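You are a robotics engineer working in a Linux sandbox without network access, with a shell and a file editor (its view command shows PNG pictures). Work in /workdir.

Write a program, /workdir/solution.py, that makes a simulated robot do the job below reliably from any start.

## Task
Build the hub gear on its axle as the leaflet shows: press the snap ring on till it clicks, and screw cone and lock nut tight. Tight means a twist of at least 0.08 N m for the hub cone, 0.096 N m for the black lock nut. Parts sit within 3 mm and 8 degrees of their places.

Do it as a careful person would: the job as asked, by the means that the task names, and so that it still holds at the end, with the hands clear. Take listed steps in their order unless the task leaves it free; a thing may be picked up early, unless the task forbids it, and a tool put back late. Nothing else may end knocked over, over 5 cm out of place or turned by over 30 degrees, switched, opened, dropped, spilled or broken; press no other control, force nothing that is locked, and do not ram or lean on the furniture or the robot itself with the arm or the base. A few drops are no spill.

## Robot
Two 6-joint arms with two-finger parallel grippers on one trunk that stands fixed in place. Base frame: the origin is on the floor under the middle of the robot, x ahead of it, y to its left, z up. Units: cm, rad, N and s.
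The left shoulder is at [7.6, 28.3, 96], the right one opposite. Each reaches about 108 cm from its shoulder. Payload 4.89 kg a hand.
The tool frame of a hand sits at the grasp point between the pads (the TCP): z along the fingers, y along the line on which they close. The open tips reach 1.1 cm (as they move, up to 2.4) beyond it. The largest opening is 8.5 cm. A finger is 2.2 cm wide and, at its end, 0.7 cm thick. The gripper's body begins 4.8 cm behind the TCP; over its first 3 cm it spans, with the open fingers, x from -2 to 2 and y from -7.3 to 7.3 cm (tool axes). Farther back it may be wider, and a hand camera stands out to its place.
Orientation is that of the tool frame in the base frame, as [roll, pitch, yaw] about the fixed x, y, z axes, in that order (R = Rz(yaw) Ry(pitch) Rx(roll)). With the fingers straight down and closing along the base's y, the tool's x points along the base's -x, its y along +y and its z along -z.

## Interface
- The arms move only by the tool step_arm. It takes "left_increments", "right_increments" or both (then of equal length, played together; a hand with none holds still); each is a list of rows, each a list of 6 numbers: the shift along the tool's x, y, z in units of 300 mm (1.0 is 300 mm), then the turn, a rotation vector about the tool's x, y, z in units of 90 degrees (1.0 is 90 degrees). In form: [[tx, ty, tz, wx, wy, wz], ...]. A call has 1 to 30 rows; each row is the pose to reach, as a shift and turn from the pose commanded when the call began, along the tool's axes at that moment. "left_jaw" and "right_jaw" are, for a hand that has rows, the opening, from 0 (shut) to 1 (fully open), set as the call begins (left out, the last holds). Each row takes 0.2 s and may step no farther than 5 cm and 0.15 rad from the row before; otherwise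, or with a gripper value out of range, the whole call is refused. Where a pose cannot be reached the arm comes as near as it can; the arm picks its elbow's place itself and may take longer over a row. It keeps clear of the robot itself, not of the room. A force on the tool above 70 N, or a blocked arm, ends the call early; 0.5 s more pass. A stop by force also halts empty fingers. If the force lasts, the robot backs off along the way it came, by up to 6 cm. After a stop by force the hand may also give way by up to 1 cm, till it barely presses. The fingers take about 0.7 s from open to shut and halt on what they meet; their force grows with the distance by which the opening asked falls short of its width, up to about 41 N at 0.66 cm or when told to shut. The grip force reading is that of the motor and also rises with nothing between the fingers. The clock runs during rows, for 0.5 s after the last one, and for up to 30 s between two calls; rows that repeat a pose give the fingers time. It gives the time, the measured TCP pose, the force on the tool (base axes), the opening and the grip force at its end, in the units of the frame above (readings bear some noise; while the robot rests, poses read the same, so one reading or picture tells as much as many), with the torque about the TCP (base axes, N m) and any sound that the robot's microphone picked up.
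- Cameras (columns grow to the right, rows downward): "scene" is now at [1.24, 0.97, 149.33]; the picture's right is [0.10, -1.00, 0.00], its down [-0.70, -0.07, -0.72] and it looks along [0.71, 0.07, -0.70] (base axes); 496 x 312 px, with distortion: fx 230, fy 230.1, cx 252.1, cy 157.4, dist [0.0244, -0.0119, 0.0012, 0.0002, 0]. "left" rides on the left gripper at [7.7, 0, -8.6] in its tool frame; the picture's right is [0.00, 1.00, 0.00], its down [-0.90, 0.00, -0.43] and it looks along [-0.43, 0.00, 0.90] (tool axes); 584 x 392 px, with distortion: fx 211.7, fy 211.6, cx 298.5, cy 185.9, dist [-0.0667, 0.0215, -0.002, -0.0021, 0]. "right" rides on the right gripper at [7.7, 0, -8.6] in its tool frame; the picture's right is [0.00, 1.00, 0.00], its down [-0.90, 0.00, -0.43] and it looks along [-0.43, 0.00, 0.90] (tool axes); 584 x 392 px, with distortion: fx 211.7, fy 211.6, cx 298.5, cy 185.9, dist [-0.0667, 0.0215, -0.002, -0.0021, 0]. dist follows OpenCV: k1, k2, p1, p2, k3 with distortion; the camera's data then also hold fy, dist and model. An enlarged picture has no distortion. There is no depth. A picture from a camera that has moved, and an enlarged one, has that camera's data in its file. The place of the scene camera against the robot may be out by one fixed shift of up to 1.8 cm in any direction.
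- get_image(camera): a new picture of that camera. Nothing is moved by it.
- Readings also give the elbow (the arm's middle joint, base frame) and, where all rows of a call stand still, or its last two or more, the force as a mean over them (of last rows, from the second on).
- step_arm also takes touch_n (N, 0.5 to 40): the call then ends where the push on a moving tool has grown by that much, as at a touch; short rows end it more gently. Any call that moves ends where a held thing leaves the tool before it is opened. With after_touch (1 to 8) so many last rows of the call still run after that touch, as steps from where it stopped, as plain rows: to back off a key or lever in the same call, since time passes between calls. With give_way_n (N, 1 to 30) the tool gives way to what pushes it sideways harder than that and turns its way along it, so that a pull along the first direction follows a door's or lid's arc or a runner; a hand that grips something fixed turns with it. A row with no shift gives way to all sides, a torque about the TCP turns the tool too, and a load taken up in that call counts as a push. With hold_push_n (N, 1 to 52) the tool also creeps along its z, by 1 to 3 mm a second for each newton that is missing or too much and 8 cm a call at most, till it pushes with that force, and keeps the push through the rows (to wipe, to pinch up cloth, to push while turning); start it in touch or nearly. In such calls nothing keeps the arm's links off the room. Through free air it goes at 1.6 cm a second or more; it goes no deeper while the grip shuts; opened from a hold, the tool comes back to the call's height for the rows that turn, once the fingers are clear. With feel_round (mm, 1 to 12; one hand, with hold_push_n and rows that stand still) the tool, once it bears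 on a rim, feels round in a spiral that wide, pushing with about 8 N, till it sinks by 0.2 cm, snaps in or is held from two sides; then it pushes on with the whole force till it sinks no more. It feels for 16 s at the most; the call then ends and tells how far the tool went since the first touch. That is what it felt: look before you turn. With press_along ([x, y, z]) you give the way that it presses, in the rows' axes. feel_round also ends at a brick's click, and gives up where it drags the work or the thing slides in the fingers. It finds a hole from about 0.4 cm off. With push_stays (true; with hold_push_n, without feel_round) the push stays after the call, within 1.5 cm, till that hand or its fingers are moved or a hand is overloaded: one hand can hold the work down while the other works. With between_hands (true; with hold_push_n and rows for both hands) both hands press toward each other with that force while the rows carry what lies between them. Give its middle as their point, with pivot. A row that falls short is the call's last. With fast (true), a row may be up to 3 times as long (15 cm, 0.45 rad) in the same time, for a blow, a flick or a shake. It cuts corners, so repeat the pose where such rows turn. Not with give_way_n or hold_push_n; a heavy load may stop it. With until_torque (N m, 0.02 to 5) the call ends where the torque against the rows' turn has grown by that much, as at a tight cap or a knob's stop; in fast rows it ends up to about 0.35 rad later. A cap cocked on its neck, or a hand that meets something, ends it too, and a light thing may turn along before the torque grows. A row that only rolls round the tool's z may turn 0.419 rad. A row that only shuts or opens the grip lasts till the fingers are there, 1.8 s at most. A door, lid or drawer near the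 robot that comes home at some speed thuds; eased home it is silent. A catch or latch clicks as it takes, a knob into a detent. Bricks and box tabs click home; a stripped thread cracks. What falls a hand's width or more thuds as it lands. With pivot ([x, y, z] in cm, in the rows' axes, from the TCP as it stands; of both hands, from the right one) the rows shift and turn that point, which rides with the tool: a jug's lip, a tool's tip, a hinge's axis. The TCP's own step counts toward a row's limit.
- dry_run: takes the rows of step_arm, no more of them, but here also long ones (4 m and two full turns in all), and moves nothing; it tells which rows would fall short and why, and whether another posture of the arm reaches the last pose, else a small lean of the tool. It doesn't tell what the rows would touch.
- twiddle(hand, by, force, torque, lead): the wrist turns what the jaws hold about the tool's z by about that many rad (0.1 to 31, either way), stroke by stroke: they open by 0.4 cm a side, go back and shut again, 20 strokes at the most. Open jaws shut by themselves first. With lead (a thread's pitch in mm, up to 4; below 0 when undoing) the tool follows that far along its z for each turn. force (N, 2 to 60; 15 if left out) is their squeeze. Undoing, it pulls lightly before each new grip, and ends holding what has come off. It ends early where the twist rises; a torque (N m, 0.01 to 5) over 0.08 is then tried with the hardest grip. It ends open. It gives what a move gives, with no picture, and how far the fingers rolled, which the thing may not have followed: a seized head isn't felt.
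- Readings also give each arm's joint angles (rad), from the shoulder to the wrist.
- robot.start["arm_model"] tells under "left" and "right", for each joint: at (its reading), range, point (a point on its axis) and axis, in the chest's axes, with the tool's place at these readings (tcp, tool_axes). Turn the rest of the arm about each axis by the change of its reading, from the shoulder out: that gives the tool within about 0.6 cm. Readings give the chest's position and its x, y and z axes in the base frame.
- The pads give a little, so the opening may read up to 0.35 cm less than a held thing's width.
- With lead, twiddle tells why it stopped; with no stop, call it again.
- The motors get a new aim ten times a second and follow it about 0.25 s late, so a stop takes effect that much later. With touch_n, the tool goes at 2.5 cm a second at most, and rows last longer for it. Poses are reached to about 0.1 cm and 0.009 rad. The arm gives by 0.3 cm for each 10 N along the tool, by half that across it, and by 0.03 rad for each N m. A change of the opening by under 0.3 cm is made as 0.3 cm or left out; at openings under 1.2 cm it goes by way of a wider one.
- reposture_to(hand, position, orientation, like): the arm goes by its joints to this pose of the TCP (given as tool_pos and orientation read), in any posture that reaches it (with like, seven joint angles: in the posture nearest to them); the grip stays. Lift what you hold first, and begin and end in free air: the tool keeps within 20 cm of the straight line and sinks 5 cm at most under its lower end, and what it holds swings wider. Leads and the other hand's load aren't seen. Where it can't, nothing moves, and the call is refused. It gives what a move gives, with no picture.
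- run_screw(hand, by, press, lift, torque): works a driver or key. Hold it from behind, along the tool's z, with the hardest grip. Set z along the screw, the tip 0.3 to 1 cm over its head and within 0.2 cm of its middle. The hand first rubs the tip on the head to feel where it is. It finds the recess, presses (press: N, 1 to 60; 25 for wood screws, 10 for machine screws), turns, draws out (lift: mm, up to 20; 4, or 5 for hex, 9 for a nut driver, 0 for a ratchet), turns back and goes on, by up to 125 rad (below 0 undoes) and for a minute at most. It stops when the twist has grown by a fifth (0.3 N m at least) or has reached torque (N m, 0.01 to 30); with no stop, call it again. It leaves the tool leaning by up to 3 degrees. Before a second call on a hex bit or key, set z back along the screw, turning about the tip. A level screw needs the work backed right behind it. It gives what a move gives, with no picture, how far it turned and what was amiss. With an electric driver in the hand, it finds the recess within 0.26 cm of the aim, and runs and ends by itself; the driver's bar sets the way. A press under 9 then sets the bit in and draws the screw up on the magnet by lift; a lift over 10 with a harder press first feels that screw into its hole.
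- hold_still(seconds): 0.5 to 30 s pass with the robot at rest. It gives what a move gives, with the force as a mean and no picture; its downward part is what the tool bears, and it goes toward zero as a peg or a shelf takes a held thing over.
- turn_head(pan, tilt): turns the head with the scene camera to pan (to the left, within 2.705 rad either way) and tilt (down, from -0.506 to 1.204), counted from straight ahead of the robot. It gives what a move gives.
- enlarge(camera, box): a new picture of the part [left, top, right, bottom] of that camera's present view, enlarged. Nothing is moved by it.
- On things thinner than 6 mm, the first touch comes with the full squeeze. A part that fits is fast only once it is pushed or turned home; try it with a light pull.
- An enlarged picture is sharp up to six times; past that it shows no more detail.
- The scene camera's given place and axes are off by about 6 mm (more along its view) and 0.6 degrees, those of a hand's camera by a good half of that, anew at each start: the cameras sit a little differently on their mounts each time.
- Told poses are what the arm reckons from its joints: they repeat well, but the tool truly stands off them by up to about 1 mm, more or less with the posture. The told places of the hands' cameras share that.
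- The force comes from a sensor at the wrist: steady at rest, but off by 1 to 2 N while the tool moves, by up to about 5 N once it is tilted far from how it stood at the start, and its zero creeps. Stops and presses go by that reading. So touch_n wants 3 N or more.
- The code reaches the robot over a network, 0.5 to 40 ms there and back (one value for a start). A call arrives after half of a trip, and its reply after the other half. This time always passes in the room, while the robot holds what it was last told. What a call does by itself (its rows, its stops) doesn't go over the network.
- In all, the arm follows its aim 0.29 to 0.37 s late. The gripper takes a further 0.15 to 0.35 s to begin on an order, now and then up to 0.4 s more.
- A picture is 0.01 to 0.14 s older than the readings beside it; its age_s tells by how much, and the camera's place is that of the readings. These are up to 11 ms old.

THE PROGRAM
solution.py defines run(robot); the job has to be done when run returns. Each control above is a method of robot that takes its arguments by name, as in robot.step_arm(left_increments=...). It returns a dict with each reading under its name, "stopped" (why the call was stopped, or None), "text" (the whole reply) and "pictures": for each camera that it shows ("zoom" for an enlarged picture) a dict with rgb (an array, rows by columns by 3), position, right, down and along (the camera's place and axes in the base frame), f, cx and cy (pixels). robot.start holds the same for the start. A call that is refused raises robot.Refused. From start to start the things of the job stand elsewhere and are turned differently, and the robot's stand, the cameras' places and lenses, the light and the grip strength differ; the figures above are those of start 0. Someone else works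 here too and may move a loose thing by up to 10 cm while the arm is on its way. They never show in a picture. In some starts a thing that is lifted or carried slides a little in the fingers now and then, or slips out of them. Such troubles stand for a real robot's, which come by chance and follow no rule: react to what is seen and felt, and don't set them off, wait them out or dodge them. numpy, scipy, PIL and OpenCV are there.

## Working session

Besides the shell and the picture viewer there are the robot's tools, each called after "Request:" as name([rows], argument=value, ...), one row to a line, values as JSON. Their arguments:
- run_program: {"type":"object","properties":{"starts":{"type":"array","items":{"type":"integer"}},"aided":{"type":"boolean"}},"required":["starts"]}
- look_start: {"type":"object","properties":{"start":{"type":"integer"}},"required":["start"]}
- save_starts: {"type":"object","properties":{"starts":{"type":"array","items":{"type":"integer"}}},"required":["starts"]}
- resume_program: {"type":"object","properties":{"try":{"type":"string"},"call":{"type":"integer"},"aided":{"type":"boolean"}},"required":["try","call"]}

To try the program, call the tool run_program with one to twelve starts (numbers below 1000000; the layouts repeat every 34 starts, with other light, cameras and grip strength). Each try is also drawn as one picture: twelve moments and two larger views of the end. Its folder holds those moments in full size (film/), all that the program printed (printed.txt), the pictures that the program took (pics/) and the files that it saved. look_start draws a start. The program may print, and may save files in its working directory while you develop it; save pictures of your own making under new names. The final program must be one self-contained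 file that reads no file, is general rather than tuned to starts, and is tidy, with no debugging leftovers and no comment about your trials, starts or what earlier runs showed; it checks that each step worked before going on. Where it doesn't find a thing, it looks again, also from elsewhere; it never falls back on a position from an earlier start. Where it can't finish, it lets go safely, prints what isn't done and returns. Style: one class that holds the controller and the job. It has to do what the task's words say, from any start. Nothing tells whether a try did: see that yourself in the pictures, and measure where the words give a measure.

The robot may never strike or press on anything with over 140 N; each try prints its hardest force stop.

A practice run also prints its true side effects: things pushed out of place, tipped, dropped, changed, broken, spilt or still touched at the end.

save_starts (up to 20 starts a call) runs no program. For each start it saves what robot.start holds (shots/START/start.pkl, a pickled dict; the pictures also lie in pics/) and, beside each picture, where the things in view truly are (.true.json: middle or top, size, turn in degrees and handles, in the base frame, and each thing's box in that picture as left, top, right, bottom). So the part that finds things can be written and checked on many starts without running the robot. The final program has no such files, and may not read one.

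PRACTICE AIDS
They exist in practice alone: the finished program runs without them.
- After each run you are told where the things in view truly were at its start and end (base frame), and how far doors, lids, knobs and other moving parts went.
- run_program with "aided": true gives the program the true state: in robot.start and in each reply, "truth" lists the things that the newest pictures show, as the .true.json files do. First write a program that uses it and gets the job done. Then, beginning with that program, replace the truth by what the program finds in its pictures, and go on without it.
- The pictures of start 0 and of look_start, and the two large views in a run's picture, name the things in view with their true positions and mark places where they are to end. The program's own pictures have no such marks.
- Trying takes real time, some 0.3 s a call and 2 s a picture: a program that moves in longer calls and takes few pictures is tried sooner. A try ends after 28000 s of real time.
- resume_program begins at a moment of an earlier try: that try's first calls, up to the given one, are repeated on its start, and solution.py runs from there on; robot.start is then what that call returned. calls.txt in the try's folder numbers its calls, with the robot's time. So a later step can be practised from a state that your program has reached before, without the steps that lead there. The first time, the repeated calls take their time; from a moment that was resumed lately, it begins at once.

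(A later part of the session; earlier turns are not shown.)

```bash
cd /workdir && cat src/h_job.py
```

```text
    # ------------------------------------------------------------ planning a grip

    def seat_poses(self, part):
        """The poses in which a part may end."""
        guide = self.stand if part.guide == "axle" else self.where[part.guide]
        with_carrier = part.guide == "planet carrier" or part.name == "clutch"
        yaw = yaw_of(self.where["planet carrier"] if with_carrier else self.stand)
        base = pose([*guide[:2, 3], self.stand[2, 3]], UP * yaw)
        count = part.form.fold if part.form.fold > 1 or part.name == "snap ring" else 24
        return [base @ part.seat @ pose(turn=UP * 2 * np.pi * k / count) for k in range(count)]

    def over_axle(self, T, gap):
        """A part's pose raised till its underside is that far over the axle's end."""
        return shifted(T, UP * (self.stand[2, 3] + AXLE_TOP + gap - T[2, 3]))

    def on_stand(self, T):
        x, y, z = apply(inverse(self.stand), T[:3, 3])
        return np.hypot(x, y) < 3.5 and z > 3

    def way_out(self, T, tool):
        """The shift that lifts a part clear, as nearly upward as the pads' faces allow."""
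        height = self.over_axle(T, 1.5)[2, 3] - T[2, 3] if self.on_stand(T) else 3.5
        return unit(UP - tool[2, 1] * tool[:3, 1]) * height

    def let_go_height(self, tool_at_seat, boxes, points):
        """How far above its seat a part must be let go for the hand to stay clear."""
        lowest = np.inf
        for rise in (9, 7, 5.5, 4.5, 3.5, 3, 2.5, 2.1, 1.8, 1.5, 1.3, 1.1, 0.9, 0.7, 0.55, 0.4, 0.3, 0.2, 0.1, 0):
            if self.clearance(shifted(tool_at_seat, UP * rise), boxes, points) < 0.07:
                break
            lowest = rise
        return lowest

    def best_seat(self, hand, part, grip, seats, drop_at, limit=np.inf):
        """Of (cost, seat) pairs the one that suits a grip best, if it costs less than the limit; else the seat is None."""
        chosen = None
        for cost, seat in seats:
            put = seat @ grip
            least = self.spare(hand, put, self.over_axle(seat, 1.6) @ grip)
            cost += 0.15 * abs(self.posture(hand, put).roll) + 0.3 * max(3.0 - least, 0) + max(1.8 - least, 0)
            if least > 0.1 and cost < limit:
                drop = drop_at(tuple(put.round(3).flat))
                cost += drop * (0.5 if part.guide == "axle" else 1.5)
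                if drop < 2.6 and cost < limit:
                    limit, chosen = cost, seat
        return limit, chosen

    def drops(self, part):
        """Gives let_go_height for a part as a function of the hand's pose, written as a flat tuple."""
        boxes, points = self.hand_boxes(part.width + 0.4), self.obstacles(part.name, self.stand)
        return cache(lambda put: self.let_go_height(np.reshape(put, (4, 4)), boxes, points))

    def plan(self, part, grips, seats):
        """The best hand and grip for a part, with the best of the seats if there are any; None if none will do."""
        lying = self.where[part.name]
        poses = [lying, lying @ pose(UP * part.form.height, [0, np.pi, 0])]
        poses = [T for T in poses if T[2, 2] > -0.7] if part.reversible else [lying]
        grips, points, drop_at = all_turns(part, grips), self.obstacles(part.name, lying), self.drops(part)
        boxes = {width: self.hand_boxes(width + 0.9, width + 0.3) for width in {way[1] for way in grips}}
        chosen, lowest = None, np.inf
        for (cost, width, grip), T, hand in product(grips, poses, HANDS):
            take, seat = T @ grip, None
            cost += 0.3 * (hand in self.parked) + 3 * (1 + take[2, 2])
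            if cost >= lowest or take[2, 2] > -0.3 or abs(take[2, 1]) > 0.6:
                continue
            approach = [shifted(take, share * self.way_out(T, take)) for share in (0, 0.15, 0.4, 1)]
            cost += 0.15 * abs(self.posture(hand, take).roll) + sum(max(3 - 0.4 * apart(take, M), 0) for M in self.missed)
            if cost >= lowest or self.spare(hand, take, approach[-1]) < 0.25:
                continue
            gap = self.clearance(take, boxes[width], points)
            cost += 5 * max(0.25 - gap, 0)
            if gap < -0.03 or cost >= lowest or not self.is_free(hand, approach, boxes[width], points, min(gap, 0.1) - 0.02):
                continue
            if seats:
                cost, seat = self.best_seat(hand, part, grip, [(cost, S) for S in seats], drop_at, lowest)
            if cost < lowest:
                chosen, lowest = Record(hand=hand, lying=T, width=width, grip=grip, seat=seat), cost
                chosen.info = 'cost %.1f gap %.2f' % (cost, gap) + (' drop %.1f spare %.1f' % (drop_at(tuple((seat @ grip).round(3).flat)), self.spare(hand, seat @ grip, self.over_axle(seat, 1.6) @ grip)) if seats else '') #dev
        if chosen: self.log('PLAN', part.name, chosen.hand, 'lean %.0f' % (180 - np.degrees(lean_of(chosen.grip))), chosen.info)
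        return chosen

    def seat_in_reach(self, hand, wish):
        """The seat for a part as it now sits in the fingers: the one wished for, unless another suits far better."""
        load = self.held[hand]
        seats = [(min(apart(wish, T), 1.5), T) for T in self.seat_poses(load.part)]
        seat = self.best_seat(hand, load.part, inverse(load.pose), seats, self.drops(load.part))[1]
        if seat is None:
            raise RuntimeError(f"the {load.part.name} cannot be brought onto the axle in this grip")
        return seat

    # ------------------------------------------------------------ taking and fitting a part

    def take(self, part, plan):
        """Picks a part up, after a last look at it."""
        hand, form, T = plan.hand, part.form, plan.lying
        out = self.way_out(T, T @ plan.grip)
        self.missed.append(T @ plan.grip)
        self.travel(hand, shifted(T @ plan.grip, out), jaw=min(plan.width + 2.5, OPEN))
        view = self.look(hand, apply(T, UP * form.height / 2), form.radius + 0.6)
        view.screens = self.stack() if self.on_stand(T) else []
        score, T = locate([view], form, T, [0.3, 0.3, 0, 0, 0, 0.05 * bool(form.fold)])
        self.note("pre " + part.name, view, form, T, score, (T - plan.lying)[:3, 3])
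        if score < 0.35 - 2 * form.wire:
            raise RuntimeError(f"the {part.name} is not where it was")
        self.where[part.name], take = T, T @ plan.grip
        flat = self.height_of(take, self.hand_boxes(plan.width)) < 0.12
        self.move(hand, shifted(take, 0.75 * out), jaw=plan.width + 0.9)
        self.move(hand, take, step=0.5, touch_n=6)
        self.log("down", (inverse(take) @ self.tool(hand))[:3, 3], self.force(hand), flat)
        if np.linalg.norm((self.tool(hand) - take)[:3, 3]) > 0.3:
            raise RuntimeError(f"something is in the way of the {part.name}")
        if flat:
            self.rest_tips(hand, take)
        self.set_jaw(hand, plan.width - 0.45)
        self.log("pinch", self.opening(hand), self.reading[f"{hand}_grip_force"], self.force(hand))
        if self.squeezes(hand) and not flat:
            self.set_jaw(hand, 0)
        self.log("grip", self.opening(hand), self.reading[f"{hand}_grip_force"], self.force(hand))
        if not self.squeezes(hand) or abs(self.opening(hand) - plan.width) > 0.3:
            raise RuntimeError(f"the {part.name} is not gripped as meant")
        self.held[hand] = Record(part=part, pose=inverse(self.tool(hand)) @ self.where.pop(part.name))
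        self.move(hand, shifted(take, out), step=0.8)
        self.see_held(hand)
        self.missed.pop()

    def rest_tips(self, hand, take):
        """Rests the fingertips lightly on the board; any higher, their rounded ends would ride over a thin part."""
        down = shifted(take, -UP * (self.height_of(take, self.hand_boxes(self.opening(hand) - 0.9)) + 0.13))
        self.move(hand, down, step=0.05)

    def stack(self, without=None):
        """The shapes and poses of the axle and what is on it."""
        return [(AXLE, self.stand)] * (without != "axle") + [(PART[name].form, self.where[name])
                                                             for name in self.built if name != without]

    def squeezes(self, hand):
        return self.reading[f"{hand}_grip_force"] > 6

    def holds(self, hand):
        load = self.held[hand]
        return bool(load) and self.squeezes(hand) and self.opening(hand) > 0.45 + 0.5 * load.part.width

    def see_held(self, hand):
        """Sees how a part sits between the pads, where it may have slid and tipped."""
        load = self.held[hand]
        if not self.holds(hand):
            raise RuntimeError(f"the {load.part.name} slipped out of the fingers")
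        form, tool = load.part.form, self.tool(hand)
        view = self.look(hand, apply(tool @ load.pose, UP * form.height / 2), form.radius + 0.5)
        view.camera = facing(0) @ inverse(tool) @ view.camera
        guess, slack = facing(0) @ load.pose, [0.3, 0.3, 0.2, 0.03, 0.1, 0.1 * bool(form.fold)]
        spins = [guess @ pose(turn=UP * turn) for turn in ((0, -0.13, 0.13) if form.fold > 1 else (0,))]
        score, T = best(locate([view], form, start, [0.3, 0.3, 0.02, 0, 0, slack[5]], 0.25) for start in spins)
        if not form.wire:
            score, T = settle([view], form, T, slack)
        slid = best(locate([view], form, nudge(start, [0, 0, z, 0, tip, 0], form.height / 2), slack, 0.6)
                    for start, z, tip in product(spins if score < 0.45 else [T], (-0.3, 0, 0.3), np.arange(-2, 3) * 0.15))
        if slid[0] > score + 0.1 + form.wire:
            score, T = slid
        T = kept_in_range(view, form, T, guess)
        self.note("held " + load.part.name, view, form, T, score, (T - guess)[:3, 3], np.degrees(turn_of(T @ inverse(guess))), self.truth(load.part))
        if score < 0.3:
            raise RuntimeError(f"the {load.part.name} sits badly in the fingers")
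        load.pose = inverse(facing(0)) @ T

    def see_guide(self, hand, seat):
        """Looks past a held part at what it is to go onto, and notes where that stands."""
        load = self.held[hand]
        guide = load.part.guide
        form, T = (AXLE, self.stand) if guide == "axle" else (PART[guide].form, self.where[guide])
        middle = apply(T, UP * (form.height - 1.0))
        above = self.over_axle(seat, 1.6) @ inverse(load.pose)
        points, boxes = self.obstacles(near=seat), self.hand_boxes(self.opening(hand), load=load)
        choices = [(-9.0, above)]
        for distance in (0, 1.5, 3, 4.5, 6):
            for offset in around(distance, np.arange(12 if distance else 1) * np.pi / 6):
                goal = shifted(above, [*offset, 0])
                if self.spare(hand, goal) < 0.3 or not self.is_free(hand, [goal], boxes, points, 0.5):
                    continue
                camera = self.camera_pose(hand, goal)
                trial = Record(f=100.0, centre=np.array([130.0, 85.0]), size=np.array([260, 170]), camera=camera,
                               blind=np.zeros((170, 260), np.uint8), screens=[(load.part.form, goal @ load.pose)])
                blind_fingers(trial, goal, self.opening(hand))
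                relative = inverse(camera) @ T
                share = len(outline(trial, form, relative)[0]) / len(seen_edges(form, inverse(relative)[:3, 3]))
                slant = np.arccos(unit(camera[:3, 3] - middle)[2])
                choices.append((4 * share - abs(slant - 0.3) - 0.03 * distance, goal))
        self.travel(hand, best(choices)[1])
        self.see_held(hand)
        view = self.look(hand, middle, max(form.radius + 0.6, 1.8))
        view.screens = self.stack(guide) + [(load.part.form, self.tool(hand) @ load.pose)]
        yaws = (0, -0.15, 0.15) if form.fold else (0,)
        score, found = best(locate([view], form, T @ pose(turn=UP * yaw), [0.2, 0.2, 0.03, 0, 0, 0.1 * bool(form.fold)])
                            for yaw in yaws)
        self.note("guide " + guide, view, form, found, score, (found - T)[:3, 3], np.degrees(yaw_of(inverse(T) @ found)))
        if score < 0.3:
            raise RuntimeError(f"the {guide} is not where it was")
        found[2, 3] = T[2, 3]
        if guide == "axle":
            self.stand = found
        else:
            self.where[guide] = found

    def rise(self, hand, seat):
        """How far a held part is above its seat."""
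        return (self.tool(hand) @ self.held[hand].pose - seat)[2, 3]

    def sink(self, hand, seat, start, end, ledges, **options):
        """Lowers a held part between two heights over its seat, slowly where it may catch."""
        heights = [start]
        while heights[-1] > end:
            nearest = min(abs(heights[-1] - ledge - 0.1) for ledge in (*ledges, end))
            heights.append(max(heights[-1] - (0.15 if nearest < 0.45 else 0.45), end))
        rows = [shifted(seat, UP * height) @ inverse(self.held[hand].pose) for height in heights]
        return self.follow(hand, self.line(hand, self.aim[hand], rows[0], 0.5) + rows, **options)

    def fit_on(self, hand, seat):
        """Lowers a held part as far as the fingers can follow it; gives its seat."""
        part = self.held[hand].part
        top = AXLE_TOP - part.seat[2, 3]
        on_axle = part.form.tubes[0, 0] < 0.6 and not part.seat[:2, 3].any()
        ledges = [height for height in (top * on_axle, part.catch) if height]
        for attempt, offset in enumerate([(0, 0), (0, 0), (0, 0), (0.13, 0), (-0.13, 0), (0, 0), (0, 0.13), (0, -0.13)]):
            if attempt in (0, 2, 5):
                seat = self.seat_in_reach(hand, seat)
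                self.see_guide(hand, seat)
                seat = self.seat_in_reach(hand, seat)
                self.move(hand, self.over_axle(seat, 1.2) @ inverse(self.held[hand].pose))
                drop = self.drops(part)(tuple((seat @ inverse(self.held[hand].pose)).round(3).flat)) + 0.04
            aim = shifted(seat, [*offset, 0])
            self.sink(hand, aim, self.rise(hand, seat), drop, ledges, touch_n=6)
            self.log("  sunk", self.rise(hand, seat), drop, ledges, (self.tool(hand) @ self.held[hand].pose - aim)[:2, 3], self.force(hand), self.truth(part))
            before = np.inf
            while drop + 0.15 < self.rise(hand, seat) < before - 0.2:
                before = self.rise(hand, seat)
                self.sink(hand, aim, before, drop, [*ledges, before], touch_n=10, give_way_n=3)
                self.log("  pushed", self.rise(hand, seat), (self.tool(hand) @ self.held[hand].pose - aim)[:2, 3], self.force(hand), self.truth(part))
            if not self.holds(hand):
                raise RuntimeError(f"the {part.name} slipped out of the fingers")
            if self.rise(hand, seat) < max(drop + 0.2, min(ledges) - 0.4):
                return seat
            self.note("stuck", self.look(hand, (self.tool(hand) @ self.held[hand].pose)[:3, 3], 3), part.form, self.tool(hand) @ self.held[hand].pose, 0)
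            lift = top + 1.6 - self.rise(hand, seat) if attempt in (1, 4, 7) else 0.6
            self.move(hand, shifted(self.aim[hand], UP * lift), step=0.8)
        raise RuntimeError(f"the {part.name} does not go on")

    def let_go(self, hand, lift):
        """Opens the fingers a little and draws them straight up."""
        self.set_jaw(hand, self.opening(hand) + 0.45)
        self.held[hand] = None
        self.move(hand, shifted(self.aim[hand], UP * lift), step=1.2)

    def way_off_axle(self, hand):
        return max(self.stand[2, 3] + AXLE_TOP + 4.0 - self.aim[hand][2, 3], 0.5)

    def is_seated(self, hand, part, seat, play):
        """Looks from two sides whether a part sits level on the axle, at most by play above its seat."""
        self.where[part.name] = shifted(seat, UP * max(self.where.get(part.name, seat)[2, 3] - seat[2, 3], 0))
        form, middle = part.form, apply(seat, UP * part.form.height)
        side, views = np.arctan2(*(self.camera_pose(hand, self.aim[hand])[:2, 3] - middle[:2])[::-1]), []
        side = np.pi + np.clip(wrap(side - np.pi), -1.0, 1.0)
        for x, y in (around(0.3, [side + 0.5])[0], around(0.75, [side - 0.5])[0]):
            self.view_from(hand, middle, [x, y, 1], 15)
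            views.append(self.look(hand, middle, form.radius + 1.0))
            views[-1].screens = self.stack(part.name)
        score, T = locate(views, form, seat, [0.2, 0.2, 0.1, 0, 0, 0.2 * bool(form.fold)])
        turns = np.arange(3) * 2 * np.pi / 3 / form.fold if form.fold else [0]
        amiss = best(locate(views, form, seat @ pose(UP * z, UP * turn), [0.3, 0.3, 0.4, 0.15, 0.15, 0.2],
                            0.4 if score > 0.35 else 3.0) for z, turn in product((0, 0.3, 0.6, 1.0, 1.6), turns))
        self.log('  level/other', score, amiss[0], (amiss[1] - seat)[:3, 3], np.degrees(lean_of(amiss[1])))
        if amiss[0] > score + 0.1 + form.wire:
            score, T = amiss
        for view in views: self.note("after " + part.name, view, form, T, score, (T - seat)[:3, 3], np.degrees(turn_of(inverse(seat) @ T)), self.truth(part))
        self.where[part.name] = T if score > 0.3 - form.wire else self.stand
        miss = (self.where[part.name] - seat)[:3, 3]
        return np.hypot(*miss[:2]) < 0.3 and -0.4 < miss[2] < play and lean_of(T) < 0.12

    def put_aside(self, hand):
        """Sets a held part down on a free spot of the board, as upright as the hand can turn it."""
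        load, points, boxes = self.held[hand], self.obstacles(), self.hand_boxes(self.opening(hand) + 0.5)
        form, tree = load.part.form, cKDTree(apply(inverse(self.board), points)[:, :2])
        spots = [spot for spot in grid(-10.5, 4.2, -29, 28, 1.5) if tree.query(spot)[0] > form.radius + 0.5]
        spots = sorted(spots, key=lambda spot: spot[0] + 0.1 * abs(spot[1]) - 8 * min(tree.query(spot)[0], 4.5))[:30:2]
        turns = [facing(heading, lean) @ load.pose for heading in np.radians(np.arange(-180, 180, 30))
                 for lean in np.radians(np.arange(-60, 46, 5))]
        for turn, spot in product(sorted(turns, key=lean_of), spots):
            T = self.board @ set_down(form, placed(turn, [*spot, 0]))
            goal = T @ inverse(load.pose)
            above = shifted(goal, UP * 3.5)
            if self.spare(hand, goal, above) > 0.5 and self.is_free(hand, [shifted(goal, UP * 0.5), above], boxes, points, 0.1):
                self.log('ASIDE', spot, np.degrees(lean_of(T)), np.degrees(lean_of(goal)))
                self.travel(hand, above)
                self.move(hand, shifted(goal, UP * (self.let_go_height(goal, boxes, points) + 0.03)), step=0.5, touch_n=6)
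                self.where[load.part.name] = T
                return self.let_go(hand, 4.0)
        raise RuntimeError(f"there is no room to set the {load.part.name} down")

    def mount_part(self, part, again):
        """Takes a part from where it lies to its seat and checks it there."""
        play = 0.9 if part.name in TWIST else 0.28
        last = self.where.get(part.name, self.stand @ part.seat)
        if again and self.on_stand(last):
            seat = min(self.seat_poses(part), key=lambda T: apart(T, last))
            if self.is_seated(self.nearest_hand(seat[:3, 3]), part, seat, play):
                return
        if (again or part.name in LOOSE) and not self.on_stand(self.where.get(part.name, self.stand)):
            self.find(part)
        if len(self.missed) > 1:
            self.find_neighbours(part)
        plan = self.plan(part, fitting_grips(part), self.seat_poses(part))
        if not plan:
            plan = self.plan(part, rough_grips(part), [])
            if plan:
                self.take(part, plan)
                self.put_aside(plan.hand)
            raise RuntimeError(f"the {part.name} could not be taken to the axle as it lay")
        self.take(part, plan)
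        seat = self.fit_on(plan.hand, plan.seat)
        self.let_go(plan.hand, self.way_off_axle(plan.hand))
        if not self.is_seated(plan.hand, part, seat, play):
            raise RuntimeError(f"the {part.name} does not sit right")

    # ------------------------------------------------------------ snap ring and threads

    def press_snap_ring(self, part, again):
        """Presses on the ring with both fingertips till it is heard to snap."""
        ring, opening = self.where[part.name], 3.5
        top, points, boxes = apply(ring, UP * part.form.height), self.obstacles(near=ring), self.hand_boxes(opening)
        choices = []
        for hand, lean, heading in product(HANDS, SMALL_LEANS, np.radians(np.arange(-90, 91, 15))):
            T = pose(top) @ facing(heading, lean) @ pose([-PAD * min(lean / 0.06, 1), 0, -tip_reach(opening)])
            if self.spare(hand, T, shifted(T, UP * 4)) > 0.2 and self.is_free(hand, [shifted(T, UP)], boxes, points, 0.1):
                turn = abs(wrap(self.posture(hand, T).roll - again, np.pi))
                choices.append((-lean - 0.01 * (turn + (hand in self.parked)), (hand, T)))
        if not choices:
            raise RuntimeError("the snap ring is out of reach")
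        hand, T = best(choices)[1]
        self.travel(hand, shifted(T, UP * 4), jaw=opening)
        self.move(hand, shifted(T, UP * 0.5))
        self.move(hand, shifted(T, UP * -0.3), step=0.2, touch_n=6)
        self.log("touch", (self.tool(hand) - T)[:3, 3], self.force(hand), self.sounds)
        for force in (36, 52):
            if "snap" not in self.sounds:
                self.follow(hand, [self.aim[hand]] * 4, hold_push_n=force, press_along=(-UP @ T[:3, :3]).tolist())
                self.log("press", force, (self.tool(hand) - T)[:3, 3], self.force(hand), self.opening(hand), self.sounds)
        self.move(hand, shifted(T, UP * 4), jaw=opening + 0.6)
        if "snap" not in self.sounds:
            raise RuntimeError("the snap ring did not click")

    def turning_pose(self, part):
        """The hand that can turn a nut on the axle, its pose at the start of a stroke and the stroke's angle."""
        nut = self.where[part.name]
        points, boxes = self.obstacles(part.name, nut), self.hand_boxes(part.width + 0.9)
        for lean in SMALL_LEANS:
            stroke, choices = np.pi if lean < 0.08 else np.pi / 3, []
            for hand, k in product(HANDS, range(6)):
                down = facing(yaw_of(nut) + k * np.pi / 3) @ pose([0, 0, -tip_reach(part.width)])
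                tips = nut[:3, 3] + UP * (part.low + 0.08 + 0.8 * lean)
                start = pose(tips, lean * np.cross(self.posture(hand, shifted(down, tips)).outward, UP)) @ down
                poses = [start @ pose(turn=UP * stroke * share) for share in np.linspace(0, 1, 13)]
                if (self.spare(hand, *poses, shifted(start, UP * 2.2)) > 0.15
                        and self.is_free(hand, poses, boxes, points, 0)):
                    choices.append((-abs(self.posture(hand, poses[6]).roll) - (hand in self.parked), (hand, start)))
            if choices:
                return (*best(choices)[1], stroke)
        raise RuntimeError(f"the {part.name} is out of reach")

    def run_down(self, part):
        """Turns a nut down its thread, stroke by stroke, till it meets resistance at its seat."""
        hand, start, stroke = self.turning_pose(part)
        nut = self.where[part.name]
        left = nut[2, 3] - (self.stand @ part.seat)[2, 3]
        self.travel(hand, shifted(start, UP * 2.2), jaw=part.width + 1.0)
        angle, sunk, stops = 0.0, 0.0, 0
        while stops < (1 if sunk > left - 0.15 else 3) and sunk < left + 0.3:
            self.move(hand, shifted(start, -UP * min(sunk, left)) @ pose(turn=UP * wrap(angle, np.pi / 3)), step=0.6)
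            reply = self.order("twiddle", hand=hand, by=stroke, lead=10 * PITCH, torque=0.08)
            self.aim[hand], self.aim_weight[hand] = self.tool(hand), 1
            angle += reply["fingers rolled"]
            if reply["stopped"]: self.log("twiddled", angle, left, (self.tool(hand) - start)[:3, 3], wrap(yaw_of(inverse(start) @ self.tool(hand)) - angle, np.pi / 3), self.force(hand), self.opening(hand))
            sunk, stops = angle * PITCH / 2 / np.pi, stops + 1 if reply["stopped"] else 0
        self.move(hand, shifted(self.aim[hand], UP * self.way_off_axle(hand)), step=0.6, jaw=part.width + 1.0)
        if not self.is_seated(hand, part, pose(nut[:3, 3] - UP * left, UP * (yaw_of(nut) - angle)), 0.2):
            raise RuntimeError(f"the {part.name} does not run down its thread")

    def twist(self, hand):
        """The torque about the upright that the wrist feels, as a mean of several readings."""
        readings = [dict(self.reading)] + [self.order("hold_still", seconds=0.5) for _ in range(2)]
        return np.mean([reading[f"{hand}_wrist_torque"][2] for reading in readings])

    def screw(self, part, again):
        """Runs a nut down, then turns it on in small steps till it holds well over the twist asked for."""
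        if again:
            self.mount_part(part, again)
        self.run_down(part)
        hand, start, _ = self.turning_pose(part)
        self.travel(hand, shifted(start, UP * 2.2), jaw=part.width + 1.0)
        self.move(hand, start, step=0.6)
        rest, twist = self.twist(hand), 0.0
        self.set_jaw(hand, 0)
        self.log('gripped', rest, self.reading[f"{hand}_wrist_torque"][2], self.opening(hand))
        for angle in np.arange(1, 11) * 0.025:
            if twist < 1.6 * TWIST[part.name]:
                self.follow(hand, [start @ pose(turn=UP * angle)])
                twist = self.twist(hand) - rest
                self.log('step', angle, twist, self.force(hand), self.opening(hand))
        self.set_jaw(hand, part.width + 1.0)
        self.move(hand, shifted(self.aim[hand], UP * self.way_off_axle(hand)), step=0.6)
        if twist < 1.25 * TWIST[part.name]:
            raise RuntimeError(f"the {part.name} is not tight")

    # ------------------------------------------------------------ the job

    def recover(self):
        """Frees and lifts the hands after a step went wrong; a part that is still held is set down."""
        for hand in set(HANDS) - self.parked:
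            load, tool = self.held[hand], self.tool(hand)
            lift = self.way_off_axle(hand) if self.on_stand(tool) else max(self.board[2, 3] + 7 - tool[2, 3], 0.5)
            if self.holds(hand):
                self.move(hand, shifted(tool, UP * lift), step=0.8)
                self.put_aside(hand)
                continue
            if load:
                below = self.stand @ load.part.seat if self.on_stand(tool) else self.board
                self.where[load.part.name] = placed(below, [*tool[:2, 3], below[2, 3]])
            self.let_go(hand, lift)

    def persist(self, step, part):
        """Does a step, and begins it anew from a safe state if it goes wrong."""
        self.missed = []
        for again in range(TRIES):
            try:
                return step(part, again)
            except RuntimeError as trouble:
                print(f"{part.name}: {trouble}")
                self.log("TROUBLE", trouble)
                self.recover()
        raise RuntimeError(f"the {part.name} could not be fitted")

    def build(self):
        try:
            self.take_stock(self.map_bench())
            for part in PARTS:
                self.snapshot(part.name)
                self.persist(self.mount_part, part)
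                if part.name == "snap ring":
                    self.persist(self.press_snap_ring, part)
                if part.name in TWIST:
                    self.persist(self.screw, part)
                self.built.append(part.name)
            print("The hub is built.")
        except RuntimeError as trouble:
            print(f"Stopped: {trouble}. Not done: {', '.join(p.name for p in PARTS if p.name not in self.built)}.")
        for hand in HANDS:
            if self.holds(hand):
                self.move(hand, placed(self.aim[hand], [*self.aim[hand][:2, 3], BENCH_HEIGHT]), step=0.5, touch_n=6)
                self.let_go(hand, self.way_off_axle(hand))
            self.park(hand)
```

```bash
cd /workdir && for f in dev/hooks.py dev/drop.py dev/main.py dev/build.sh dev/dry.py dev/off.py dev/fake.py dev/show.py dev/tr.py dev/lg.sh dev/ed.py dev/slips.py; do echo "## $f"; cat $f; done; ls runs | tail -40; ls runs/021_start9 | head -30
```

```text
## dev/hooks.py

import pickle, time, traceback, json
np.set_printoptions(suppress=True, linewidth=200, precision=3)
class Dev(HubBuilder):
    n = 0
    def __init__(self, robot):
        self.lf = open('log.txt', 'w'); self.cf = open('replies.txt', 'w'); self.calls = 0; self.t0 = time.time(); self.true = {}
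        for c in ('left', 'right', 'scene'):
            if c not in robot.start.setdefault('pictures', {}):
                r = robot.get_image(camera=c); robot.start['pictures'][c] = r['pictures'][c]
        if 'left_tool_pos' not in robot.start:
            robot.start.update({k: v for k, v in robot.hold_still(seconds=0.5).items() if k != 'pictures'})
        super().__init__(robot)
    def log(self, *a):
        print('[%d %.0fs %.0fr]' % (self.calls, self.reading['clock'], time.time() - self.t0), *[round(float(x), 3) if isinstance(x, (float, np.floating)) else x for x in a], file=self.lf, flush=True)
    def order(self, control, **a):
        r = super().order(control, **a); self.calls += 1
        print('##', self.calls, control, {k: (v if 'incr' not in k else (len(v), np.round(v[-1], 4).tolist())) for k, v in a.items()}, '\n' + r['text'], file=self.cf, flush=True)
        odd = [l for l in r['text'].split('\n') if not l.startswith(('clock', 'left_', 'right_', 'chest', 'head', 'left joints', 'right joints')) and 'times; it has' not in l]
        if odd: self.log('   >>', control, odd)
        return r
    def note(self, name, view, form, T, score, *more):
        self.n += 1; fn = '%03d_%s' % (self.n, name.replace(' ', '_'))
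        self.log(fn, score, *more)
        ok, png = cv2.imencode('.png', view.rgb)
        pickle.dump(dict(png=png, f=view.f, centre=view.centre, told=view.told, camera=view.camera, blind=cv2.imencode('.png', view.blind)[1], screens=[(vars(f), t) for f, t in view.screens], form=vars(form) if form else None, T=T, board=self.board, score=score, truth=self.reading.get('truth'), reading={k: v for k, v in self.reading.items() if k.startswith(('left_', 'right_'))}), open(fn + '.pkl', 'wb'))
    def true_pose(self, part):
        c = [t for t in self.reading.get('truth', []) if part.name.startswith(t['name']) and (t['name'] == 'planet gear' or t['name'] == part.name)]
        if not c: return None
        return c[min(int(part.name[-1]) - 1, len(c) - 1)] if part.name[-1].isdigit() else c[0]
    def truth(self, part):
        t = self.true_pose(part)
        if t is None: return ''
        return 'TRUE %s z %s yaw %.0f tilt %s' % (apply(inverse(self.board), t['centre'])[:2].round(2), np.round(np.array(t['foot_top_z']) - 75.2, 1), wrap(t['yaw'] + 90 - np.degrees(yaw_of(self.board)), 360), t['tilt'])
    def snapshot(self, tag):
        self.log('STATE', tag)
        d = dict(offset={k: v.tolist() for k, v in self.offset.items()}, mount={k: v.tolist() for k, v in self.mount.items()}, fix={k: v.tolist() for k, v in self.fix.items()}, board=self.board.tolist(), stand=self.stand.tolist(), leaflet=self.leaflet.tolist(), where={k: v.tolist() for k, v in self.where.items()}, built=self.built, parked=list(self.parked), calls=self.calls,
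                 held={h: l and (l.part.name, l.pose.tolist()) for h, l in self.held.items()})
        open('state_%d.txt' % self.calls, 'w').write(repr(d))
    def restore(self, d):
        self.fix = {k: np.array(v) for k, v in d['fix'].items()}; self.board = np.array(d['board']); self.where = {k: np.array(v) for k, v in d['where'].items()}
        self.stand = np.array(d.get('stand', d['board'])); self.leaflet = np.array(d.get('leaflet', pose([0, -.5, 0])))
        self.mount = {k: np.array(v) for k, v in d['mount'].items()}
        self.offset = {k: np.array(v) for k, v in d['offset'].items()}
        self.aim = {h: self.tool(h) for h in HANDS}
        self.built = d['built']; self.parked = set(d['parked']); self.calls = d['calls']
        self.held = {h: l and Record(part=PART[l[0]], pose=np.array(l[1])) for h, l in d['held'].items()}
    def true_board(self):
        s = self
        A = np.array([p.home[:2, 3] for p in LANDMARKS if s.true_pose(p)]); Q = np.array([s.true_pose(p)['centre'][:2] for p in LANDMARKS if s.true_pose(p)])
        a = A - A.mean(0); b = Q - Q.mean(0); th = np.arctan2((a[:, 0] * b[:, 1] - a[:, 1] * b[:, 0]).sum(), (a * b).sum())
        return pose([*Q.mean(0), 75.2], UP * th) @ pose([*-A.mean(0), 0])
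## dev/drop.py

class Dropper(Dev):
    todo = set()
    def follow(self, hand, poses, jaw=None, **o):
        load = self.held[hand]
        if load and load.part.name in self.todo and len(poses) > 12 and not o:
            self.todo.discard(load.part.name)
            k = 1 + int(self.rng.random() ** 2 * 0.75 * len(poses))
            super().follow(hand, poses[:k])
            self.log('DROP', load.part.name, apply(inverse(self.board), (self.tool(hand) @ load.pose)[:3, 3]))
            super().follow(hand, [poses[k - 1]] * int(self.rng.integers(2, 6)) + poses[k:k + 3], jaw=self.opening(hand) + 0.6)
            super().follow(hand, [self.aim[hand]], jaw=0)
            self.order('get_image', camera=hand); self.log('   fell', self.truth(load.part))
            return dict(stopped='the held thing left the tool')
        return super().follow(hand, poses, jaw, **o)

def run(robot):
    s = Dropper(robot); s.rng = np.random.default_rng(int(robot.start['left_tool_pos'][0] * 100) + SEED)
    s.todo = {p.name for p in PARTS if s.rng.random() < (0.12 if 'planet g' in p.name else 0.36)}
    try:
        views = s.map_bench()
        for v in views: s.note('tile', v, None, None, 0)
        s.take_stock(views); s.take_stock = lambda v: None; s.map_bench = lambda: None
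        s.build(); s.log('END', len(s.built))
        for part in PARTS[len(s.built) + 1:]:
            if part.name in s.todo:
                def pick(part, again):
                    if again or part.name in LOOSE: s.find(part)
                    seats = [s.stand @ pose(UP * 11.5, UP * k * np.pi / 6) for k in range(12)]
                    plan = s.plan(part, fitting_grips(part), seats); good = plan
                    plan = plan or s.plan(part, rough_grips(part), [])
                    if not plan: raise RuntimeError('no grip')
                    s.take(part, plan)
                    if not again and good: s.travel(plan.hand, s.over_axle(plan.seat, 1.6) @ plan.grip)
                    s.put_aside(plan.hand)
                    if not good: raise RuntimeError('rough')
                s.snapshot(part.name)
                try: s.persist(pick, part); s.log('PICKED', part.name)
                except RuntimeError as e: s.log('FAILED', e); s.recover()
    except Exception:
        s.log(traceback.format_exc()); print("CRASH")
SEED = 1
_print = print
def print(*a, **k):
    if k or str(a[0]).startswith(('The hub', 'CRASH')): _print(*a, **k)
    elif str(a[0]).startswith('Stopped'): _print(a[0].split('. Not')[0])
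## dev/main.py

def run(robot):
    s = Dev(robot)
    try:
        if STATE:
            s.restore(STATE); s.take_stock = lambda v: None; s.map_bench = lambda: None
            PARTS[:] = [p for p in PARTS if p.name not in s.built]
        else:
            stock = s.take_stock
            def ts(views):
                for v in views: s.note('tile', v, None, None, 0)
                stock(views)
            s.take_stock = ts
        s.build(); s.log('END', len(s.built))
    except Exception:
        s.log(traceback.format_exc()); print("CRASH")
## dev/build.sh
#!/bin/bash
# build.sh main.py [statefile]
cd /workdir
cat src/[a-y]_*.py dev/hooks.py > solution.py
if [ -n "$2" ]; then echo "STATE = $(cat $2)" >> solution.py; else echo "STATE = None" >> solution.py; fi
cat $1 >> solution.py
python3 -m py_compile solution.py
## dev/dry.py
exec(open('/workdir/dev/fake.py').read())
import traceback
def locate(views,form,guess,*a,**k): return .8,guess.copy()
settle=locate; kept_in_range=lambda v,f,T,g:T
for k in map(int,sys.argv[1:]):
    s=builder(k,f'data/state{k}.txt'); s.parked=set(); t0=time.time(); S=Record(tw=0,rows=0,calls=0,slip=set(os.environ.get('SLIP','').split(',')))
    s.log=lambda *a: a[0] in ('ASIDE',) and print(*a); s.truth=lambda p:''; s.map_bench=lambda:None; s.take_stock=lambda v:None
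    def snap(n): S.part=PART[n]; S.tw=0
    s.snapshot=snap; W=dict(s.where); s.aim={h:s.tool(h) for h in HANDS}
    def recognise(views,board,form,spot): return .8,W[S.part.name]
    s.look=lambda h,p,r: Record(camera=s.camera_pose(h,s.tool(h)))
    def order(c,**a):
        r=dict(stopped=None); S.calls+=1
        for h in HANDS:
            if h+'_increments' in a:
                P=[s.aim[h]]+[s.aim[h]@pose(np.array(x[:3])*30,np.array(x[3:])*np.pi/2) for x in a[h+'_increments']]; S.rows+=len(P)-1
                for x,y in zip(P,P[1:]):
                    d=inverse(x)@y
                    if np.linalg.norm(d[:3,3])>5 or np.linalg.norm(turn_of(d))>.15: print('STEP',S.part.name,np.linalg.norm(d[:3,3]),np.linalg.norm(turn_of(d)))
                if s.spare(h,*P[1:])<0.05: print('REACH',S.part.name,s.spare(h,*P[1:]),[f.name for f in traceback.extract_stack()[-5:-1]])
                r[h+'_tool_pos']=P[-1][:3,3]-s.offset[h]; r[h+'_orientation']=Rotation.from_matrix(P[-1][:3,:3]).as_euler('xyz')
                if h+'_jaw' in a: r[h+'_gripper_width']=max(a[h+'_jaw']*OPEN,S.part.width if abs(a[h+'_jaw']*OPEN-3.5)>.01 else 0); r[h+'_grip_force']=30*(a[h+'_jaw']*OPEN<S.part.width); r[h+'_wrist_torque']=[0,0,.2*(a[h+'_jaw']==0)]
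                if 'hold_push_n' in a: s.sounds+='snap'
                if s.held[h] and S.part.name in S.slip and len(P)>12: S.slip.discard(S.part.name); r['stopped']='x'
        if c=='twiddle':
            S.tw+=a['by']; r['fingers rolled']=a['by']; r['stopped']='twist' if S.tw>37 else None; h=a['hand']
            r[h+'_orientation']=Rotation.from_matrix((s.tool(h)@pose(turn=UP*a['by']))[:3,:3]).as_euler('xyz')
        s.reading.update(r); return dict(s.reading)
    s.order=order
    for h in HANDS: s.park(h)
    s.build(); print(k,S.calls,S.rows,'%.0fs'%(time.time()-t0),flush=True)
## dev/off.py
import glob,json,sys,os,time
for f in sorted(glob.glob('/workdir/src/[a-e]_*.py')): exec(compile(open(f).read(),f,'exec'))
np.set_printoptions(suppress=True,linewidth=170,precision=3)
def load(p,fix=np.eye(4)):
    d=json.load(open(p+'.json')); d['rgb']=cv2.imread(p+'.png')[:,:,::-1]
    v=make_view(d,fix,np.zeros(3)); v.meta=d; v.name=p.split('/')[-1]; return v
def draw(v,items,edges=False,scale=1,crop=None):
    im=cv2.resize(np.ascontiguousarray(v.rgb[:,:,::-1]),None,fx=scale,fy=scale,interpolation=cv2.INTER_CUBIC)
    P=lambda p:tuple(np.rint((p+.5)*scale-.5).astype(int))
    if edges:
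        for p in v.points: cv2.circle(im,P(p),0,(255,255,0),-1)
    for form,T in items:
        _,uv,an=outline(v,form,inverse(v.camera)@T); _,ok=nearest_edges(v,uv,an,1.5)
        for p,o in zip(uv,ok): cv2.circle(im,P(p),1 if scale>1 else 0,(0,255,0) if o else (0,0,255),-1)
    if crop:
        form,T=items[0]; m=apply(T,[0,0,form.height/2]); c=project(v,m)
        r=1.25*np.hypot(form.radius,form.height/2)*v.f/apply(inverse(v.camera),m)[2]
        k=crop/(2*r)
        im=cv2.warpAffine(np.ascontiguousarray(v.rgb[:,:,::-1]),np.array([[k,0,crop/2-k*c[0]],[0,k,crop/2-k*c[1]]]),(crop,crop),flags=cv2.INTER_LINEAR)
        for form,T in items:
            _,uv,an=outline(v,form,inverse(v.camera)@T); _,ok=nearest_edges(v,uv,an,1.5)
            for p,o in zip(uv,ok):
                q=np.rint((p-c)*k+crop/2).astype(int); cv2.rectangle(im,tuple(q),tuple(q+(crop>250)),(0,255,0) if o else (0,0,255),-1)
    return im
def tile(ims,cols,out='/workdir/pics/m.png',labels=None):
    H=max(i.shape[0] for i in ims);W=max(i.shape[1] for i in ims); rows=(len(ims)+cols-1)//cols
    o=np.zeros((rows*H,cols*W,3),np.uint8)
    for k,i in enumerate(ims):
        o[k//cols*H:k//cols*H+i.shape[0],k%cols*W:k%cols*W+i.shape[1]]=i
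        if labels: cv2.putText(o,labels[k],(k%cols*W+2,k//cols*H+12),0,0.42,(0,255,255),1,cv2.LINE_AA)
    cv2.imwrite(out,o)
def ortho(v,T,half,size=440,grid=None,halfy=None):
    """plane z=0 of frame T; x up the page is T's x, right is -y"""
    hy=halfy or half; k=size/(2*half); W=int(2*hy*k)
    a,b=np.meshgrid(hy-(np.arange(W)+.5)/k,half-(np.arange(size)+.5)/k)
    uv=project(v,apply(T,np.stack([b,a,0*a],-1))).astype(np.float32)
    g=cv2.remap(np.ascontiguousarray(v.rgb[:,:,::-1]),uv[...,0],uv[...,1],cv2.INTER_LINEAR)
    g=(255*(g/255.)**.75).astype(np.uint8)
    if grid:
        for t in np.arange(-int(hy/grid),int(hy/grid)+1)*grid:
            u=min(W-1,int((hy-t)*k)); g[::5,u]=(255,255,0); cv2.putText(g,'%g'%round(t,2),(u-8,size-3),0,.35,(255,255,255))
        for t in np.arange(-int(half/grid),int(half/grid)+1)*grid:
            u=min(size-1,int((half-t)*k)); g[u,::5]=(255,255,0); cv2.putText(g,'%g'%round(t,2),(0,u+4),0,.35,(255,255,255))
    return g
def tri(obs):
    A=np.zeros((3,3));b=np.zeros(3)
    for v,uv in obs:
        d=unit(v.camera[:3,:3]@np.r_[(np.array(uv)-v.centre)/v.f,1]); M=np.eye(3)-np.outer(d,d); A+=M; b+=M@v.camera[:3,3]
    return np.linalg.solve(A,b)
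import pickle
def loadp(f):
    d=pickle.load(open(f,'rb')); rgb=cv2.imdecode(d['png'],1); pts,an=find_edges(rgb)
    v=Record(rgb=rgb,f=d['f'],centre=d['centre'],size=np.array(rgb.shape[1::-1]),told=d['told'],camera=d['camera'],points=pts,angles=an,blind=cv2.imdecode(d['blind'],0),screens=[(Record(**{'side_on':None,**a}),t) for a,t in d['screens']],trees={},maps={},name=os.path.basename(f)[:-4],meta=d)
    return v,(Record(**{'side_on':None,**d['form']}) if d['form'] else None),d['T']
## dev/fake.py
# offline HubBuilder with a fake robot
exec(open('/workdir/dev/rep.py').read())
exec(''.join(open(f).read() for f in sorted(glob.glob('/workdir/src/[f-y]_*.py'))))
def builder(start,state=None):
    s=HubBuilder(Record(start=pickle.load(open(f'/workdir/shots/{start%34}/start.pkl','rb')))); s.log=print; s.note=lambda *a:None
    if state:
        d=eval(open(state).read())
        for k in ('fix','where','mount','offset'): setattr(s,k,{a:np.array(b) for a,b in d[k].items()})
        s.board=np.array(d['board']); s.stand=np.array(d.get('stand',d['board'])); s.leaflet=np.array(d.get('leaflet',pose([0,-.5,0]))); s.built=d['built']; s.parked=set(d['parked'])
    return s
## dev/show.py
exec(open('/workdir/dev/off.py').read())
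# show.py cols scale files
ims=[];lab=[];k=float(sys.argv[2])
for f in sys.argv[3:]:
    v,form,T=loadp(f); im=cv2.resize(np.ascontiguousarray(v.rgb[:,:,::-1]),None,fx=k,fy=k,interpolation=cv2.INTER_AREA if k<1 else cv2.INTER_CUBIC)
    cs,_=cv2.findContours(cv2.resize(v.blind,None,fx=k,fy=k),cv2.RETR_LIST,cv2.CHAIN_APPROX_SIMPLE); cv2.drawContours(im,cs,-1,(255,128,0),1)
    if form is not None and T is not None:
        _,uv,an=outline(v,form,inverse(v.camera)@T); _,ok=nearest_edges(v,uv,an,1.5)
        for p,o in zip(uv,ok): cv2.circle(im,tuple(np.rint((p+.5)*k-.5).astype(int)),0 if k<1.3 else 1,(0,255,0) if o else (0,0,255),-1)
    ims.append(im); lab.append(v.name+' %.2f'%v.meta['score'])
tile(ims,int(sys.argv[1]),labels=lab)
## dev/tr.py
# tr.py rundirs -> one line per part that had trouble
import re,sys
for d in sys.argv[1:]:
    print('==',d.split('/')[-1]); ev=[]; part='map'
    def flush():
        if ev: print('  ',part+':',' '.join(ev))
    for l in open(d+'/log.txt'):
        m=re.match(r'\[(\d+) \d+s \d+r\] +(.*)',l)
        if not m:
            if 'Error' in l and not l.startswith(' '): ev.append(l.strip()[:80])
            continue
        t=m[2]
        if t.startswith('STATE'): flush(); ev=[]; part=m[1]+' '+t[6:]
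        elif t.startswith('DROP'): ev.append('DROP z%.0f'%float(t.rstrip(']').split()[-1]))
        elif t.startswith('fell'): ev.append('('+re.sub(r' +',' ',re.sub(r'fell|TRUE|yaw \S+','',t)).strip()+')')
        elif t.startswith('TROUBLE'): ev.append('|'+re.sub(r'the '+part.split(' ',1)[-1]+' ?','',t[8:])[:24])
        elif t.startswith(('PICKED','FAILED','END')): ev.append(t[:6])
    flush()
## dev/lg.sh
#!/bin/bash
# lg.sh rundir  -> compact log
grep -v "_tile\|calib\|tight\|_board\|_close\|taken\|~~~\|\^^^\|^  File\|^    " $1/log.txt | sed -E 's/; the commanded.*//; s/np.float64\(([0-9]\.[0-9]{0,2})[0-9]*\)/\1/g; s/the force on the tool changed by as much as was asked/touch/; s/ +/ /g; s/\[ /[/g; s/^\[([0-9]+) [0-9]+s [0-9]+r\]/\1/; s/(\.[0-9]{2})[0-9]+/\1/g' | cut -c1-${2:-160}
## dev/ed.py
def sub(f,a,b):
    f='/workdir/'+f; s=open(f).read(); assert a in s,(f,a); open(f,'w').write(s.replace(a,b))
def cut(f,a,b,new):
    f='/workdir/'+f; s=open(f).read(); i=s.index(a); j=s.index(b,i+1) if b else len(s); open(f,'w').write(s[:i]+new+s[j:])
## dev/slips.py
import re,sys,glob,numpy as np,pickle
np.set_printoptions(precision=1,suppress=True)
for d in sys.argv[1:]:
    st=eval(open(sorted(glob.glob(d+'/state_*'))[0]).read()); B=np.linalg.inv(np.array(st['board']))
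    R=open(d+'/replies.txt').read().split('## ')[1:]; L=open(d+'/log.txt').read().split('\n')
    for i,r in enumerate(R):
        m=re.search(r'stopped in row (\d+) \((\w+) hand\): the held thing',r)
        if not m: continue
        n=int(r.split()[0]); h=m[2]; rows=re.search(r"increments': \((\d+)",r)[1]
        if '_jaw' in r.split('\n')[0]: continue
        P=lambda r:(B@np.r_[eval(re.search(h+r'_tool_pos: (.*)',r)[1]),1])[:3]
        prev=next(x for x in R[i-1::-1] if h+'_tool_pos' in x)
        after=[l for l in L if l.startswith('[') and l[1].isdigit() and int(l[1:].split()[0])>n]
        part=[l for l in L if 'STATE' in l and int(l[1:].split()[0])<=n][-1].split('STATE')[1]
        f=[re.sub(r'.*?r\] \S+|\s+(?=\s)','',l) for l in after if '_find_' in l][:1]
        print(d.split('/')[-1],n,part,'row',m[1],'/',rows,P(prev),P(r),'thud'*('thud' in r),re.sub(r'(\.\d)\d+',r'\1',str(f)))
017_start1
017_start10
017_start12
017_start14
017_start15
017_start16
017_start17
017_start18
017_start2
017_start6
017_start8
018_start0
018_start10
018_start12
018_start14
018_start16
018_start17
018_start19
018_start2
018_start6
018_start8
019_start14
019_start3
019_start4
019_start5
020_start14
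020_start4
020_start7
021_start1
021_start11
021_start13
021_start14
021_start15
021_start18
021_start3
021_start4
021_start5
021_start6
021_start7
021_start9
001_board.pkl
002_close.pkl
003_tile.pkl
004_tile.pkl
005_tile.pkl
006_tile.pkl
007_tile.pkl
008_tile.pkl
009_tile.pkl
010_tile.pkl
011_tile.pkl
012_tile.pkl
013_tile.pkl
014_tile.pkl
015_tile.pkl
016_tile.pkl
017_tile.pkl
018_tile.pkl
019_tile.pkl
020_tile.pkl
021_tile.pkl
022_tile.pkl
023_tile.pkl
024_tile.pkl
025_tile.pkl
026_tile.pkl
027_tile.pkl
028_tile.pkl
029_tile.pkl
030_tile.pkl
```

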